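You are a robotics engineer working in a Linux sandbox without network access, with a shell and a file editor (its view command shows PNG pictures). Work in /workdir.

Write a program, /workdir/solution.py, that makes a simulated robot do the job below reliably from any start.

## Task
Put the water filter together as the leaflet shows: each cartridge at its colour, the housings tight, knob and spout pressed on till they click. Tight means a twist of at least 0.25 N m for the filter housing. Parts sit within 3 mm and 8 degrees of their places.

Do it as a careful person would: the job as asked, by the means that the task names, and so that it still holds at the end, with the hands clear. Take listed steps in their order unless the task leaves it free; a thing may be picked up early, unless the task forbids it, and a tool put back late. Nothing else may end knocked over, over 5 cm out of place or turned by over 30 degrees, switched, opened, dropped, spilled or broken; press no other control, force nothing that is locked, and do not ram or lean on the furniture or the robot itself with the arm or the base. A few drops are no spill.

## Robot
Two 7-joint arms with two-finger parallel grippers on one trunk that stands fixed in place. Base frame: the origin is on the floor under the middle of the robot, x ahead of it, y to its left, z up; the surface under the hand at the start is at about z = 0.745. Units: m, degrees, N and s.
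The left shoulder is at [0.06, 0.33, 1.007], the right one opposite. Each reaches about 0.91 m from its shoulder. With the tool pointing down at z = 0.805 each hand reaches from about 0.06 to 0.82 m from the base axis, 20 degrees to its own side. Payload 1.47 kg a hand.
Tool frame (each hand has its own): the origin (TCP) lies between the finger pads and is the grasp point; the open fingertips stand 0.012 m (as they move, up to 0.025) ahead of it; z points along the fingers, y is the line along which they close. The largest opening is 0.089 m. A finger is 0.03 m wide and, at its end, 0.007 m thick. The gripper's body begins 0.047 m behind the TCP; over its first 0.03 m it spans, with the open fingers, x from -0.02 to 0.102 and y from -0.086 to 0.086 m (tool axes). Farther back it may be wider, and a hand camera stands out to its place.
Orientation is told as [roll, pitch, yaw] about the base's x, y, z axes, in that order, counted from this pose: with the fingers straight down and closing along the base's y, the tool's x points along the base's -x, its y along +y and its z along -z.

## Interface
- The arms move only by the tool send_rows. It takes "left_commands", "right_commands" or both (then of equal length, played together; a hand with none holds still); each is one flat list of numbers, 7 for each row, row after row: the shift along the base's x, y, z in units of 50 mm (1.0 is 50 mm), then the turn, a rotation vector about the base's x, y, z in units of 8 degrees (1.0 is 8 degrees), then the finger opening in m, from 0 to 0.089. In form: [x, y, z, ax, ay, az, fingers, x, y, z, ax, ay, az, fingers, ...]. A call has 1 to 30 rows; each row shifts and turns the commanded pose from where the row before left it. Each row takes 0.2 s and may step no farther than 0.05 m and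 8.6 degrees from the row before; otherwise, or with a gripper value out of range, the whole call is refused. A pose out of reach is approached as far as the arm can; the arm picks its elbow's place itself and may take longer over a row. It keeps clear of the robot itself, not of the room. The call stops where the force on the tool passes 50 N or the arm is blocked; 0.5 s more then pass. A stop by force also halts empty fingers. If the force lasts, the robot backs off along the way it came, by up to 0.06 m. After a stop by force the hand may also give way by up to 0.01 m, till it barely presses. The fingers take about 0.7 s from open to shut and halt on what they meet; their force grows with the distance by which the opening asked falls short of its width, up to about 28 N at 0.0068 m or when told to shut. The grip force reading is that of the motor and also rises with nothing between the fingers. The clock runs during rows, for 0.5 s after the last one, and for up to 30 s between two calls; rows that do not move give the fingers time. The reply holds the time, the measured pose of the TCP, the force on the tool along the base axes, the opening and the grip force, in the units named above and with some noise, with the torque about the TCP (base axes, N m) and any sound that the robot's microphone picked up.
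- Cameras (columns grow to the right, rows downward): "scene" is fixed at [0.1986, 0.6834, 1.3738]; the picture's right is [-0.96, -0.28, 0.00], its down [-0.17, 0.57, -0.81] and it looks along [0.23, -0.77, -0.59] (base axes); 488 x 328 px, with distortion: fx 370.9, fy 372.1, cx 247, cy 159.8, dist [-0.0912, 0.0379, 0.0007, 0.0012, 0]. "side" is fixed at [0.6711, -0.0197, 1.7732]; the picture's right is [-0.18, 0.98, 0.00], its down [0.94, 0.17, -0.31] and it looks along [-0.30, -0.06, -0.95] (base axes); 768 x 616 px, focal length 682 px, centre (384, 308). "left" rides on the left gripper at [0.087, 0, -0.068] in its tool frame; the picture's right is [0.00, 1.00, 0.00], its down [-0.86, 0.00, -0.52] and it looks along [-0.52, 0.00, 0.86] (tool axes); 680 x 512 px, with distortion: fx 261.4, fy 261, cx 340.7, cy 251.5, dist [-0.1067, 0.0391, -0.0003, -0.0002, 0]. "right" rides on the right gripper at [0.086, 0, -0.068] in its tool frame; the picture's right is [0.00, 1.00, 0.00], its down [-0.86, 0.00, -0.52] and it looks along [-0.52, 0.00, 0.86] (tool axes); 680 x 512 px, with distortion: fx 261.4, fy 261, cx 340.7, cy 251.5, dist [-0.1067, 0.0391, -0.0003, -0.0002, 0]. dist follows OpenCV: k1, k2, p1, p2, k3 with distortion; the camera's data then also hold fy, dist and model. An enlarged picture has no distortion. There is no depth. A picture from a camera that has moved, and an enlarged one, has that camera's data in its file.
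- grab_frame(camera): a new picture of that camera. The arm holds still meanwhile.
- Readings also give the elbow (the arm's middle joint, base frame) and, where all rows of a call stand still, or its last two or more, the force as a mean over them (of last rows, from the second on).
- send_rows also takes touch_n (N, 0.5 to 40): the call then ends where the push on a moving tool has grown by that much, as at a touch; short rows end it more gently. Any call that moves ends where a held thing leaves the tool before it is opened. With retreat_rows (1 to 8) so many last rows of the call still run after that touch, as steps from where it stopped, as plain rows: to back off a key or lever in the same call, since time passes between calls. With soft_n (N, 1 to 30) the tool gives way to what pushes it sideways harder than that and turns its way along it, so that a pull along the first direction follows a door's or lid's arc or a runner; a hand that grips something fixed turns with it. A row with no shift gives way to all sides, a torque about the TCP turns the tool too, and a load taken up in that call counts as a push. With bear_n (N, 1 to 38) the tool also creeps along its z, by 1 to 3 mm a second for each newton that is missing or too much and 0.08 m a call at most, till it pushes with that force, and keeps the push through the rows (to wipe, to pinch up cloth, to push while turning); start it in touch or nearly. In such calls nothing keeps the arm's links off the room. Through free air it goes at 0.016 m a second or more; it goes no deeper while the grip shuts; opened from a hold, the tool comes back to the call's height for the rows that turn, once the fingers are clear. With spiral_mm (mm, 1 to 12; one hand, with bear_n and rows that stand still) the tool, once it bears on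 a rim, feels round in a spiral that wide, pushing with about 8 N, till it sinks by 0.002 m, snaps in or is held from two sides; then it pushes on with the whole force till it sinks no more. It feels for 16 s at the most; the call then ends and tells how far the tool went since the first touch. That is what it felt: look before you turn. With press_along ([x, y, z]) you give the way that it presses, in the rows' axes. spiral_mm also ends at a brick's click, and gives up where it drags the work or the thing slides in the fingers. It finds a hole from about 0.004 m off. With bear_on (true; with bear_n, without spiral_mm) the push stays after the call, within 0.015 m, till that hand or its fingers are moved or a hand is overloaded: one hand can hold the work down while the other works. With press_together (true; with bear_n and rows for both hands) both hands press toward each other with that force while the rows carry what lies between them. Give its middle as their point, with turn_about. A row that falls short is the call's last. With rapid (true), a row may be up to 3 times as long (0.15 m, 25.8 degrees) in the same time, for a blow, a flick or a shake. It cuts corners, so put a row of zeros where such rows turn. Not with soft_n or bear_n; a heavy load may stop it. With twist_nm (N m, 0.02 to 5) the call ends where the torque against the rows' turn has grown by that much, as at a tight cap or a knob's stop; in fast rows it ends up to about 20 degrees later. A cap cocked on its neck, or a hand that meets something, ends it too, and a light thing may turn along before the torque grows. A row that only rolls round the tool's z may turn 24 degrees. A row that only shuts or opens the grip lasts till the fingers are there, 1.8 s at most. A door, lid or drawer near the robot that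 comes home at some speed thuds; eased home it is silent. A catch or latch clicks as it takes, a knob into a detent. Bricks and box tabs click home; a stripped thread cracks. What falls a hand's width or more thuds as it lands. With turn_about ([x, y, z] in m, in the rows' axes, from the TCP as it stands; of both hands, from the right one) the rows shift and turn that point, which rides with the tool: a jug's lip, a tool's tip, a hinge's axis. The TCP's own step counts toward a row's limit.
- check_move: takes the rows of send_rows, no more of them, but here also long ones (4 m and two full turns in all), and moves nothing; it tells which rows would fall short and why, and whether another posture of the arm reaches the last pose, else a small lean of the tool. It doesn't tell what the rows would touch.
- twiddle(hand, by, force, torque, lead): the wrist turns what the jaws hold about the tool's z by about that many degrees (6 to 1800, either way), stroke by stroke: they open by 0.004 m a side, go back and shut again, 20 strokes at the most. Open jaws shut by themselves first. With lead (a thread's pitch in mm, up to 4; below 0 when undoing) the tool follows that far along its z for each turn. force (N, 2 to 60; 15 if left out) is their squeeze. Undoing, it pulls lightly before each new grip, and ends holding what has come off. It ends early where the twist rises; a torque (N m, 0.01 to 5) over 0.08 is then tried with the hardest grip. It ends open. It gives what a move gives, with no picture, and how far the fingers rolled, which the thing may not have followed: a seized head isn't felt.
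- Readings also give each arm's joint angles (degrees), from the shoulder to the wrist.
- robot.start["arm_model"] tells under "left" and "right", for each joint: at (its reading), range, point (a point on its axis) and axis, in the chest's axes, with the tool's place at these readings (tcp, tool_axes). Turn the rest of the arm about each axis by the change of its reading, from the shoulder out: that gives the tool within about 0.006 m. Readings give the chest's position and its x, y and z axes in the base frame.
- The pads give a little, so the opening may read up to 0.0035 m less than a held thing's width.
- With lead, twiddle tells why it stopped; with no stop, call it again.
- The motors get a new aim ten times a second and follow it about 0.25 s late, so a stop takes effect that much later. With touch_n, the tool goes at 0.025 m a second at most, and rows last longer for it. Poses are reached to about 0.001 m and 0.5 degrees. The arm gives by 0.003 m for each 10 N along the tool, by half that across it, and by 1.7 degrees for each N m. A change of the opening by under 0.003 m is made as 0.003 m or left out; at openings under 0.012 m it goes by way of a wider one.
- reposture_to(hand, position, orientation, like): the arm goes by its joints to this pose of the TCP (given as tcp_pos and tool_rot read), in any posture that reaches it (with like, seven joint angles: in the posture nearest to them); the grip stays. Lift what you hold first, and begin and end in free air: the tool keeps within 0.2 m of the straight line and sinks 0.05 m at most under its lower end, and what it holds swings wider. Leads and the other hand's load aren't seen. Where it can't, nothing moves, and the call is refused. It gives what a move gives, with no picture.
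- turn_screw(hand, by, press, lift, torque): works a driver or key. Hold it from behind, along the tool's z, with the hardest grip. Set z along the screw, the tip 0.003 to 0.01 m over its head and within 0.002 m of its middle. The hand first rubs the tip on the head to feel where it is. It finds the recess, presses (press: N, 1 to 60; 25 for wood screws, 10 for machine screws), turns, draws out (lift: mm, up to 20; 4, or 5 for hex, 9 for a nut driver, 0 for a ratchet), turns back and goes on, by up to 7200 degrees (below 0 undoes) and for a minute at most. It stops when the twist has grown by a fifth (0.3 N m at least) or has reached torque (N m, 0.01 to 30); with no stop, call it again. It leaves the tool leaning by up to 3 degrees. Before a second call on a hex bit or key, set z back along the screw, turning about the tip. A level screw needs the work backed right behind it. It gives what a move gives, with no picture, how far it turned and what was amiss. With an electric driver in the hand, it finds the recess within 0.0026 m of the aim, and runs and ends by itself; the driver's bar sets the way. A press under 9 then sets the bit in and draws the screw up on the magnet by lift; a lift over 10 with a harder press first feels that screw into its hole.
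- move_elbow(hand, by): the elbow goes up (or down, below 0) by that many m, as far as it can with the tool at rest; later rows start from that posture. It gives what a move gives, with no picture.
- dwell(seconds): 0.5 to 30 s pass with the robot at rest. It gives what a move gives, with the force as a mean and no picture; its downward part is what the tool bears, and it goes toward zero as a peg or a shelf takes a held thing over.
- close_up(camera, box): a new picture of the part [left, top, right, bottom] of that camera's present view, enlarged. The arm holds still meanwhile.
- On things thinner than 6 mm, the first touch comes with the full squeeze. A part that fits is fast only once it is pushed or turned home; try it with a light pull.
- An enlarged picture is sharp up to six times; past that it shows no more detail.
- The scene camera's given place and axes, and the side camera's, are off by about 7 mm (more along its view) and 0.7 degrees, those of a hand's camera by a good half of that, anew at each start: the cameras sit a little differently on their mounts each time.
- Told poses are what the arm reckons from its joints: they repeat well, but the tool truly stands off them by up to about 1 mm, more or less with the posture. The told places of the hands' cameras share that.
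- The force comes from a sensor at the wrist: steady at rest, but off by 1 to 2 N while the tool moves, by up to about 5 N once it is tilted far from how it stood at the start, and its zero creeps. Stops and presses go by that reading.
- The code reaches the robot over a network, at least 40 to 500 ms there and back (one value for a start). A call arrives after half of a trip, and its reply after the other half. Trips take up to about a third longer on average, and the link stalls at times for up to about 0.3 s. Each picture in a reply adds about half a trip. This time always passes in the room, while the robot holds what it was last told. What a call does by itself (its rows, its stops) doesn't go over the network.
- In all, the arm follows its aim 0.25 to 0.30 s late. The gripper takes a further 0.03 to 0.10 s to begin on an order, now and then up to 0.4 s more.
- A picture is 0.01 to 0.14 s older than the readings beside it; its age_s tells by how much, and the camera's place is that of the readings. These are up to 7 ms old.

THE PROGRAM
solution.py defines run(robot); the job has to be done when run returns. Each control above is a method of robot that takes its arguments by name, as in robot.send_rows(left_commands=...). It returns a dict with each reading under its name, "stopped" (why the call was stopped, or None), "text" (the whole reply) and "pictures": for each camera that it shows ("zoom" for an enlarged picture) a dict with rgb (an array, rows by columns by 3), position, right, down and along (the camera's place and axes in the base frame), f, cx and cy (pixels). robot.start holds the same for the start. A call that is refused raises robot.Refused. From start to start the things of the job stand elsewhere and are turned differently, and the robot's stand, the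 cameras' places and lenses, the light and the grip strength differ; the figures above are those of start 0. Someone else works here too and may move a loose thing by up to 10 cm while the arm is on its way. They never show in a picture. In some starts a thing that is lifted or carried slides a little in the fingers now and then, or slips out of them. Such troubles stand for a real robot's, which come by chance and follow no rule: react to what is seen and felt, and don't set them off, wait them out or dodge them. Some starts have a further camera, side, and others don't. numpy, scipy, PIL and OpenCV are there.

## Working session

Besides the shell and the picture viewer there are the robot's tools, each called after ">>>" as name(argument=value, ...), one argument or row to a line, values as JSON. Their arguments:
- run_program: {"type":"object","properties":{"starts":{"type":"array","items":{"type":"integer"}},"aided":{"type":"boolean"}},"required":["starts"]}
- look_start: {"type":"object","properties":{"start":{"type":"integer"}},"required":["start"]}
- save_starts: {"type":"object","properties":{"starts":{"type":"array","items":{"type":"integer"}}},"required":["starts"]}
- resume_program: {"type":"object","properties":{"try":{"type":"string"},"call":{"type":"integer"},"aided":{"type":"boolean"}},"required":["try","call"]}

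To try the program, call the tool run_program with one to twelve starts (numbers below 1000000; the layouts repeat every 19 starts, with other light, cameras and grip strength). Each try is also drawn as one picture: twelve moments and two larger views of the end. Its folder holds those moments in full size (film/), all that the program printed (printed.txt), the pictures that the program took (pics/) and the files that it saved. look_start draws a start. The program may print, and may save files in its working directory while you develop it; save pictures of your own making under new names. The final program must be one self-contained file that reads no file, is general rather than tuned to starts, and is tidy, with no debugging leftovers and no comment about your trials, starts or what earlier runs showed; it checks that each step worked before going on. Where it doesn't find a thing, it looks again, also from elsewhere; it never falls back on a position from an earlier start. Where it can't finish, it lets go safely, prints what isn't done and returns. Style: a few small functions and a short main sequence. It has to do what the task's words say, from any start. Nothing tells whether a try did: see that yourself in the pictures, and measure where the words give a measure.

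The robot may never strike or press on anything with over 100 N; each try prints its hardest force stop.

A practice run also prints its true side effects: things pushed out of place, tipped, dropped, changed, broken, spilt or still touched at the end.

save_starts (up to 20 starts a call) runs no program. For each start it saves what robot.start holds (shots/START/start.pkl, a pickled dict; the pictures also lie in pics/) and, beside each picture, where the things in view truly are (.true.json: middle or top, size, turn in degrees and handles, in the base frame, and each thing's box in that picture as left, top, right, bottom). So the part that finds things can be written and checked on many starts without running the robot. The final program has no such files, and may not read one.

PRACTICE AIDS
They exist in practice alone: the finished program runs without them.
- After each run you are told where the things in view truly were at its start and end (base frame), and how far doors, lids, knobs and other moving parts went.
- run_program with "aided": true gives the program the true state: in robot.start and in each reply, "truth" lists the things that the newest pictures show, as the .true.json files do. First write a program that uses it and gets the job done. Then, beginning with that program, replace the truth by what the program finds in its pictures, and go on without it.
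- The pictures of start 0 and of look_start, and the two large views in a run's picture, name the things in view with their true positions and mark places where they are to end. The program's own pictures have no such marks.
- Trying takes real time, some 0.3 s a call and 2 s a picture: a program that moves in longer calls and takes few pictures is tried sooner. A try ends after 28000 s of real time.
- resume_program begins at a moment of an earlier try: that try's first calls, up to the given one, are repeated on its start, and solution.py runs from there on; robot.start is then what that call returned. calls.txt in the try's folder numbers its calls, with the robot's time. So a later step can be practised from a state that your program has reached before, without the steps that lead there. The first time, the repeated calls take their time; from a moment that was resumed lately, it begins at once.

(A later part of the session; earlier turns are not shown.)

View /workdir/runs/071_start133/film.png

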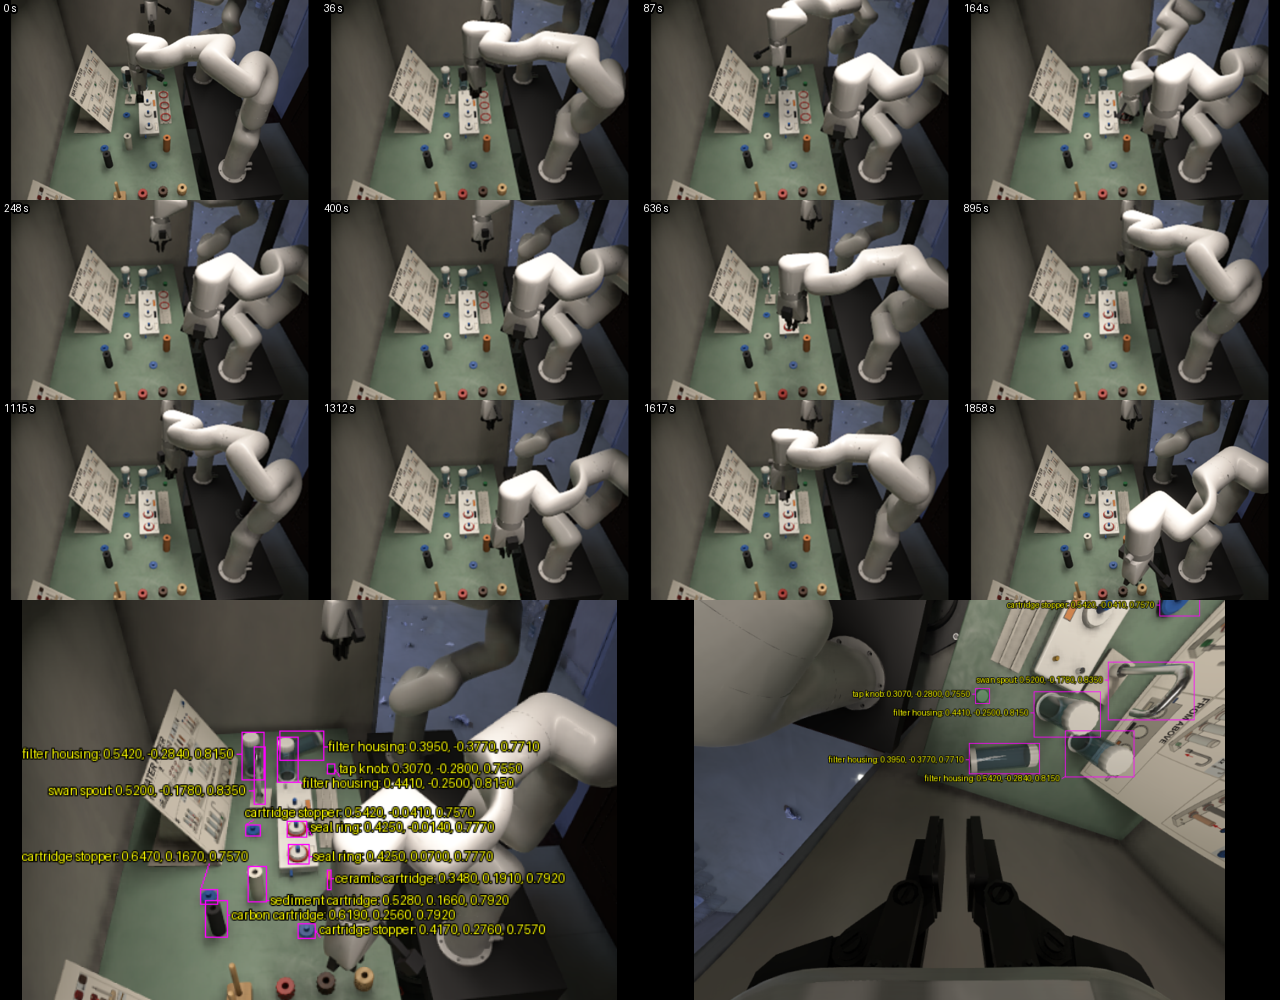

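View /workdir/runs/071_start147/film.png

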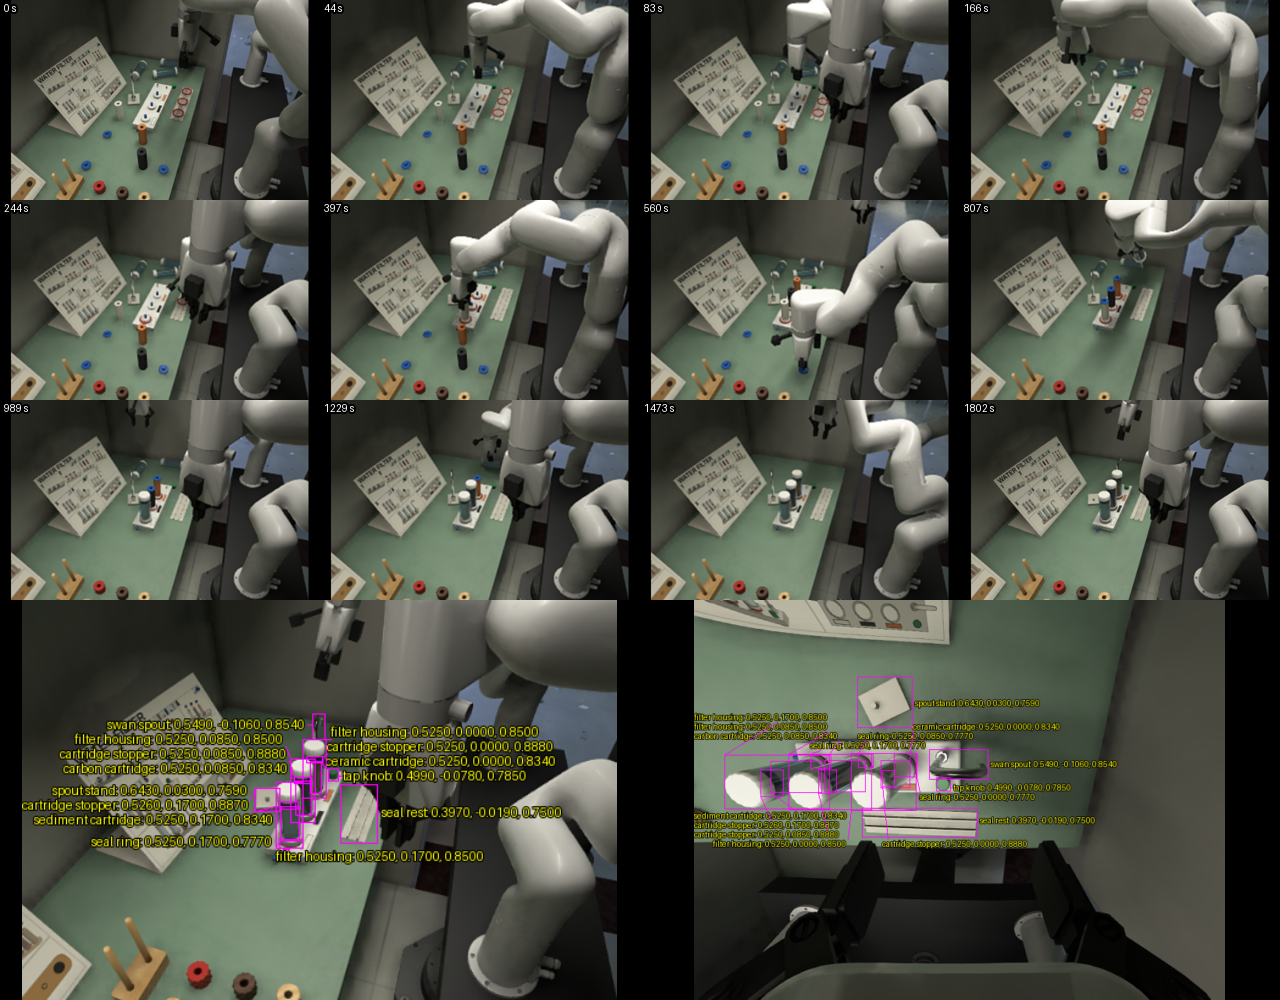

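```bash
cd /workdir; ls runs/071_start147/pics | tail -40 | tr '\n' ' '; echo; tail -150 runs/071_start147/calls.txt | awk '{printf "%s:%s:%s ", $1, $2, substr($4,1,4)}' | cut -c1-2600; echo; ls runs/071_start133/pics | grep png | head -50 | tr '\n' ' '
```

```text
628_zoom.json 628_zoom.png 637_left.json 637_left.png 638_right.json 638_right.png 643_left.json 643_left.png 644_right.json 644_right.png 649_left.json 649_left.png 650_right.json 650_right.png 656_zoom.json 656_zoom.png 660_zoom.json 660_zoom.png 666_zoom.json 666_zoom.png 671_zoom.json 671_zoom.png 675_zoom.json 675_zoom.png 685_zoom.json 685_zoom.png 690_zoom.json 690_zoom.png 706_zoom.json 706_zoom.png 711_zoom.json 711_zoom.png 721_zoom.json 721_zoom.png 726_zoom.json 726_zoom.png 731_zoom.json 731_zoom.png 740_zoom.json 740_zoom.png 
530:1421.0:twid 531:1422.2:send 532:1423.7:send 533:1425.3:send 534:1427.4:send 535:1428.6:send 536:1429.9:send 537:1431.2:send 538:1435.0:send 539:1436.4:send 540:1468.0:send 541:1470.1:send 542:1472.9:repo 543:1484.5:send 544:1484.8:clos 545:1486.9:send 546:1488.2:send 547:1489.4:send 548:1490.7:send 549:1492.6:send 550:1494.3:send 551:1495.8:send 552:1498.0:send 553:1501.6:send 554:1501.9:clos 555:1503.3:send 556:1504.6:send 557:1505.9:send 558:1507.2:send 559:1510.7:send 560:1513.6:send 561:1515.3:send 562:1518.2:send 563:1519.6:send 564:1535.1:send 565:1536.5:send 566:1544.6:send 567:1545.8:send 568:1547.8:send 569:1548.0:clos 570:1551.5:send 571:1552.8:send 572:1554.3:send 573:1556.7:repo 574:1558.0:send 575:1561.2:repo 576:1562.4:send 577:1562.7:grab 578:1563.2:grab 579:1565.3:repo 580:1566.6:send 581:1568.0:repo 582:1569.3:send 583:1569.6:grab 584:1570.1:grab 585:1574.6:repo 586:1575.9:send 587:1579.0:repo 588:1580.2:send 589:1580.5:grab 590:1581.0:grab 591:1589.4:repo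 592:1590.7:send 593:1592.5:repo 594:1593.7:send 595:1595.0:send 596:1595.3:clos 597:1600.7:repo 598:1601.9:send 599:1603.2:send 600:1603.5:clos 601:1620.7:repo 602:1621.9:send 603:1627.0:repo 604:1628.3:send 605:1629.5:send 606:1629.8:clos 607:1635.3:repo 608:1636.6:send 609:1637.8:send 610:1638.1:clos 611:1660.5:send 612:1663.2:repo 613:1672.5:send 614:1672.8:clos 615:1674.8:send 616:1676.0:send 617:1677.3:send 618:1678.5:send 619:1680.2:send 620:1681.9:send 621:1683.7:send 622:1685.8:send 623:1691.5:send 624:1691.8:clos 625:1693.3:send 626:1694.5:send 627:1695.7:send 628:1697.0:send 629:1697.3:clos 630:1698.7:send 631:1700.0:send 632:1701.2:send 633:1702.5:send 634:1706.6:send 635:1709.5:send 636:1710.9:send 637:1713.8:send 638:1715.3:send 639:1722.4:send 640:1723.8:send 641:1730.9:send 642:1732.4:send 643:1734.1:send 644:1734.4:clos 645:1736.2:send 646:1739.0:send 647:1741.3:repo 648:1745.6:send 649:1745.9:clos 650:1748.9:send 651:1750.2:send 652:1751.4:send 653:1752.7:send 654:1756.9:send 655:1758.5:send 656:1760.5:send 657:1762.3:send 658:1770.0:send 659:1770.3:clos 660:1772.0:send 661:1773.2:send 662:1774.5:send 663:1775.8:send 664:1776.1:clos 665:1777.8:send 666:1779.0:send 667:1780.3:send 668:1781.5:send 669:1781.8:clos 670:1783.4:send 671:1784.7:send 672:1785.9:send 673:1787.1:send 674:1792.1:send 675:1795.0:send 676:1796.7:send 677:1799.4:send 678:1799.7:clos 679:1802.0:send 

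000_left.png 000_right.png 000_scene.png 000_side.png 009_left.png 010_right.png 016_left.png 017_right.png 024_left.png 025_right.png 031_zoom.png 036_zoom.png 041_zoom.png 046_zoom.png 055_zoom.png 060_zoom.png 065_zoom.png 070_zoom.png 076_zoom.png 081_zoom.png 087_zoom.png 108_left.png 109_right.png 114_left.png 115_right.png 121_left.png 122_right.png 129_zoom.png 134_zoom.png 139_zoom.png 143_zoom.png 148_zoom.png 152_zoom.png 157_zoom.png 161_zoom.png 166_zoom.png 170_zoom.png 175_zoom.png 179_zoom.png 184_zoom.png 188_zoom.png 193_zoom.png 197_zoom.png 202_zoom.png 211_zoom.png 219_zoom.png 225_zoom.png 236_zoom.png 241_zoom.png 246_zoom.png 
```

```bash
cd /workdir; ls runs/071_start147/pics | grep png | tail -24 | tr '\n' ' '; python - <<'E'
import cv2,glob,numpy as np
F=sorted(f for f in glob.glob('runs/071_start147/pics/*_zoom.png') if 595<=int(f.split('/')[-1][:3])<=712)
F=F[:3]+F[-5:]; ims=[]
for f in F:
    im=cv2.resize(cv2.imread(f),(420,316)); cv2.putText(im,f.split('/')[-1],(4,14),0,.5,(0,255,255)); ims.append(im)
cv2.imwrite('view/m1.png',np.vstack([np.hstack(ims[:4]),np.hstack(ims[4:8])]))
E
md5sum solution.py dev/final_071.py; cmp solution.py runs/071_start147/solution.py && echo same
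```

```text
576_zoom.png 581_zoom.png 603_zoom.png 613_zoom.png 628_zoom.png 637_left.png 638_right.png 643_left.png 644_right.png 649_left.png 650_right.png 656_zoom.png 660_zoom.png 666_zoom.png 671_zoom.png 675_zoom.png 685_zoom.png 690_zoom.png 706_zoom.png 711_zoom.png 721_zoom.png 726_zoom.png 731_zoom.png 740_zoom.png 07873056c911327fed26b79d9ed437c5  solution.py
07873056c911327fed26b79d9ed437c5  dev/final_071.py
same
```

View /workdir/view/m1.png

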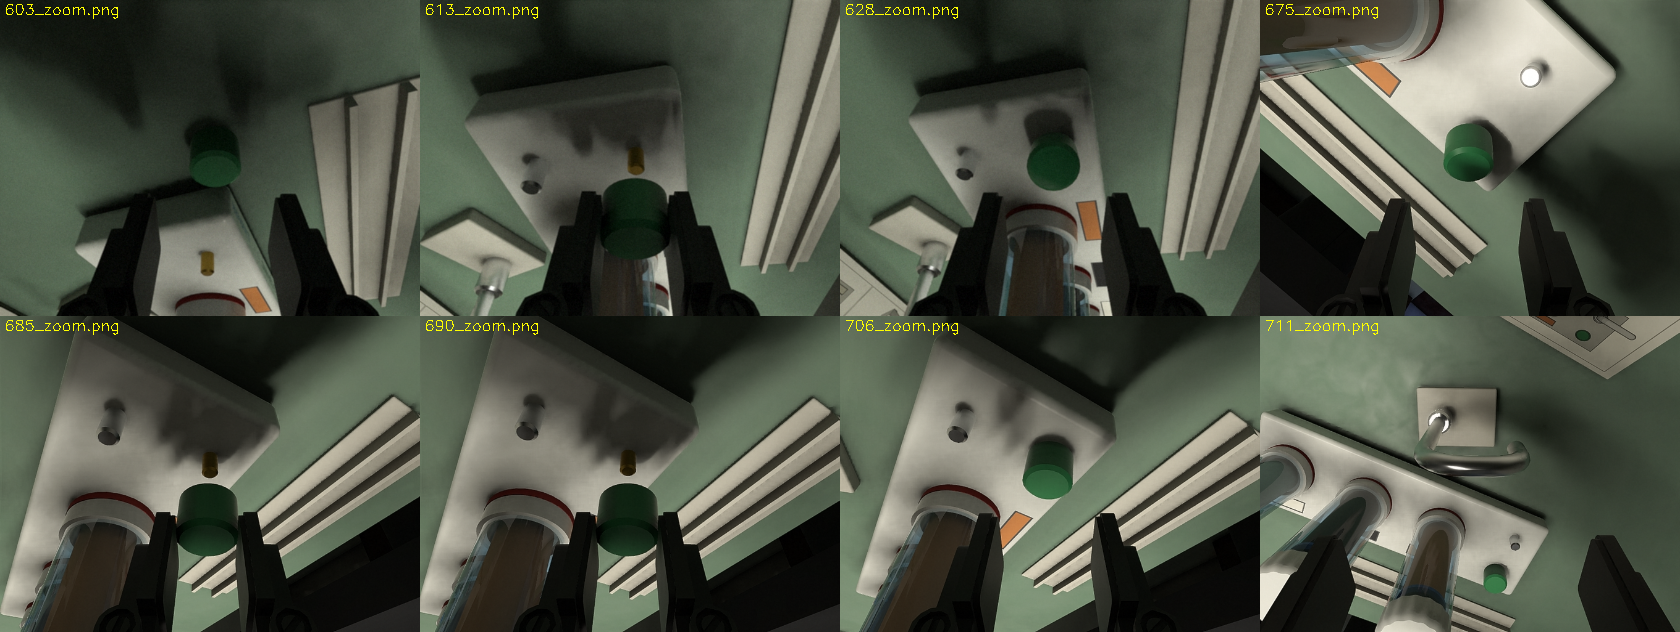

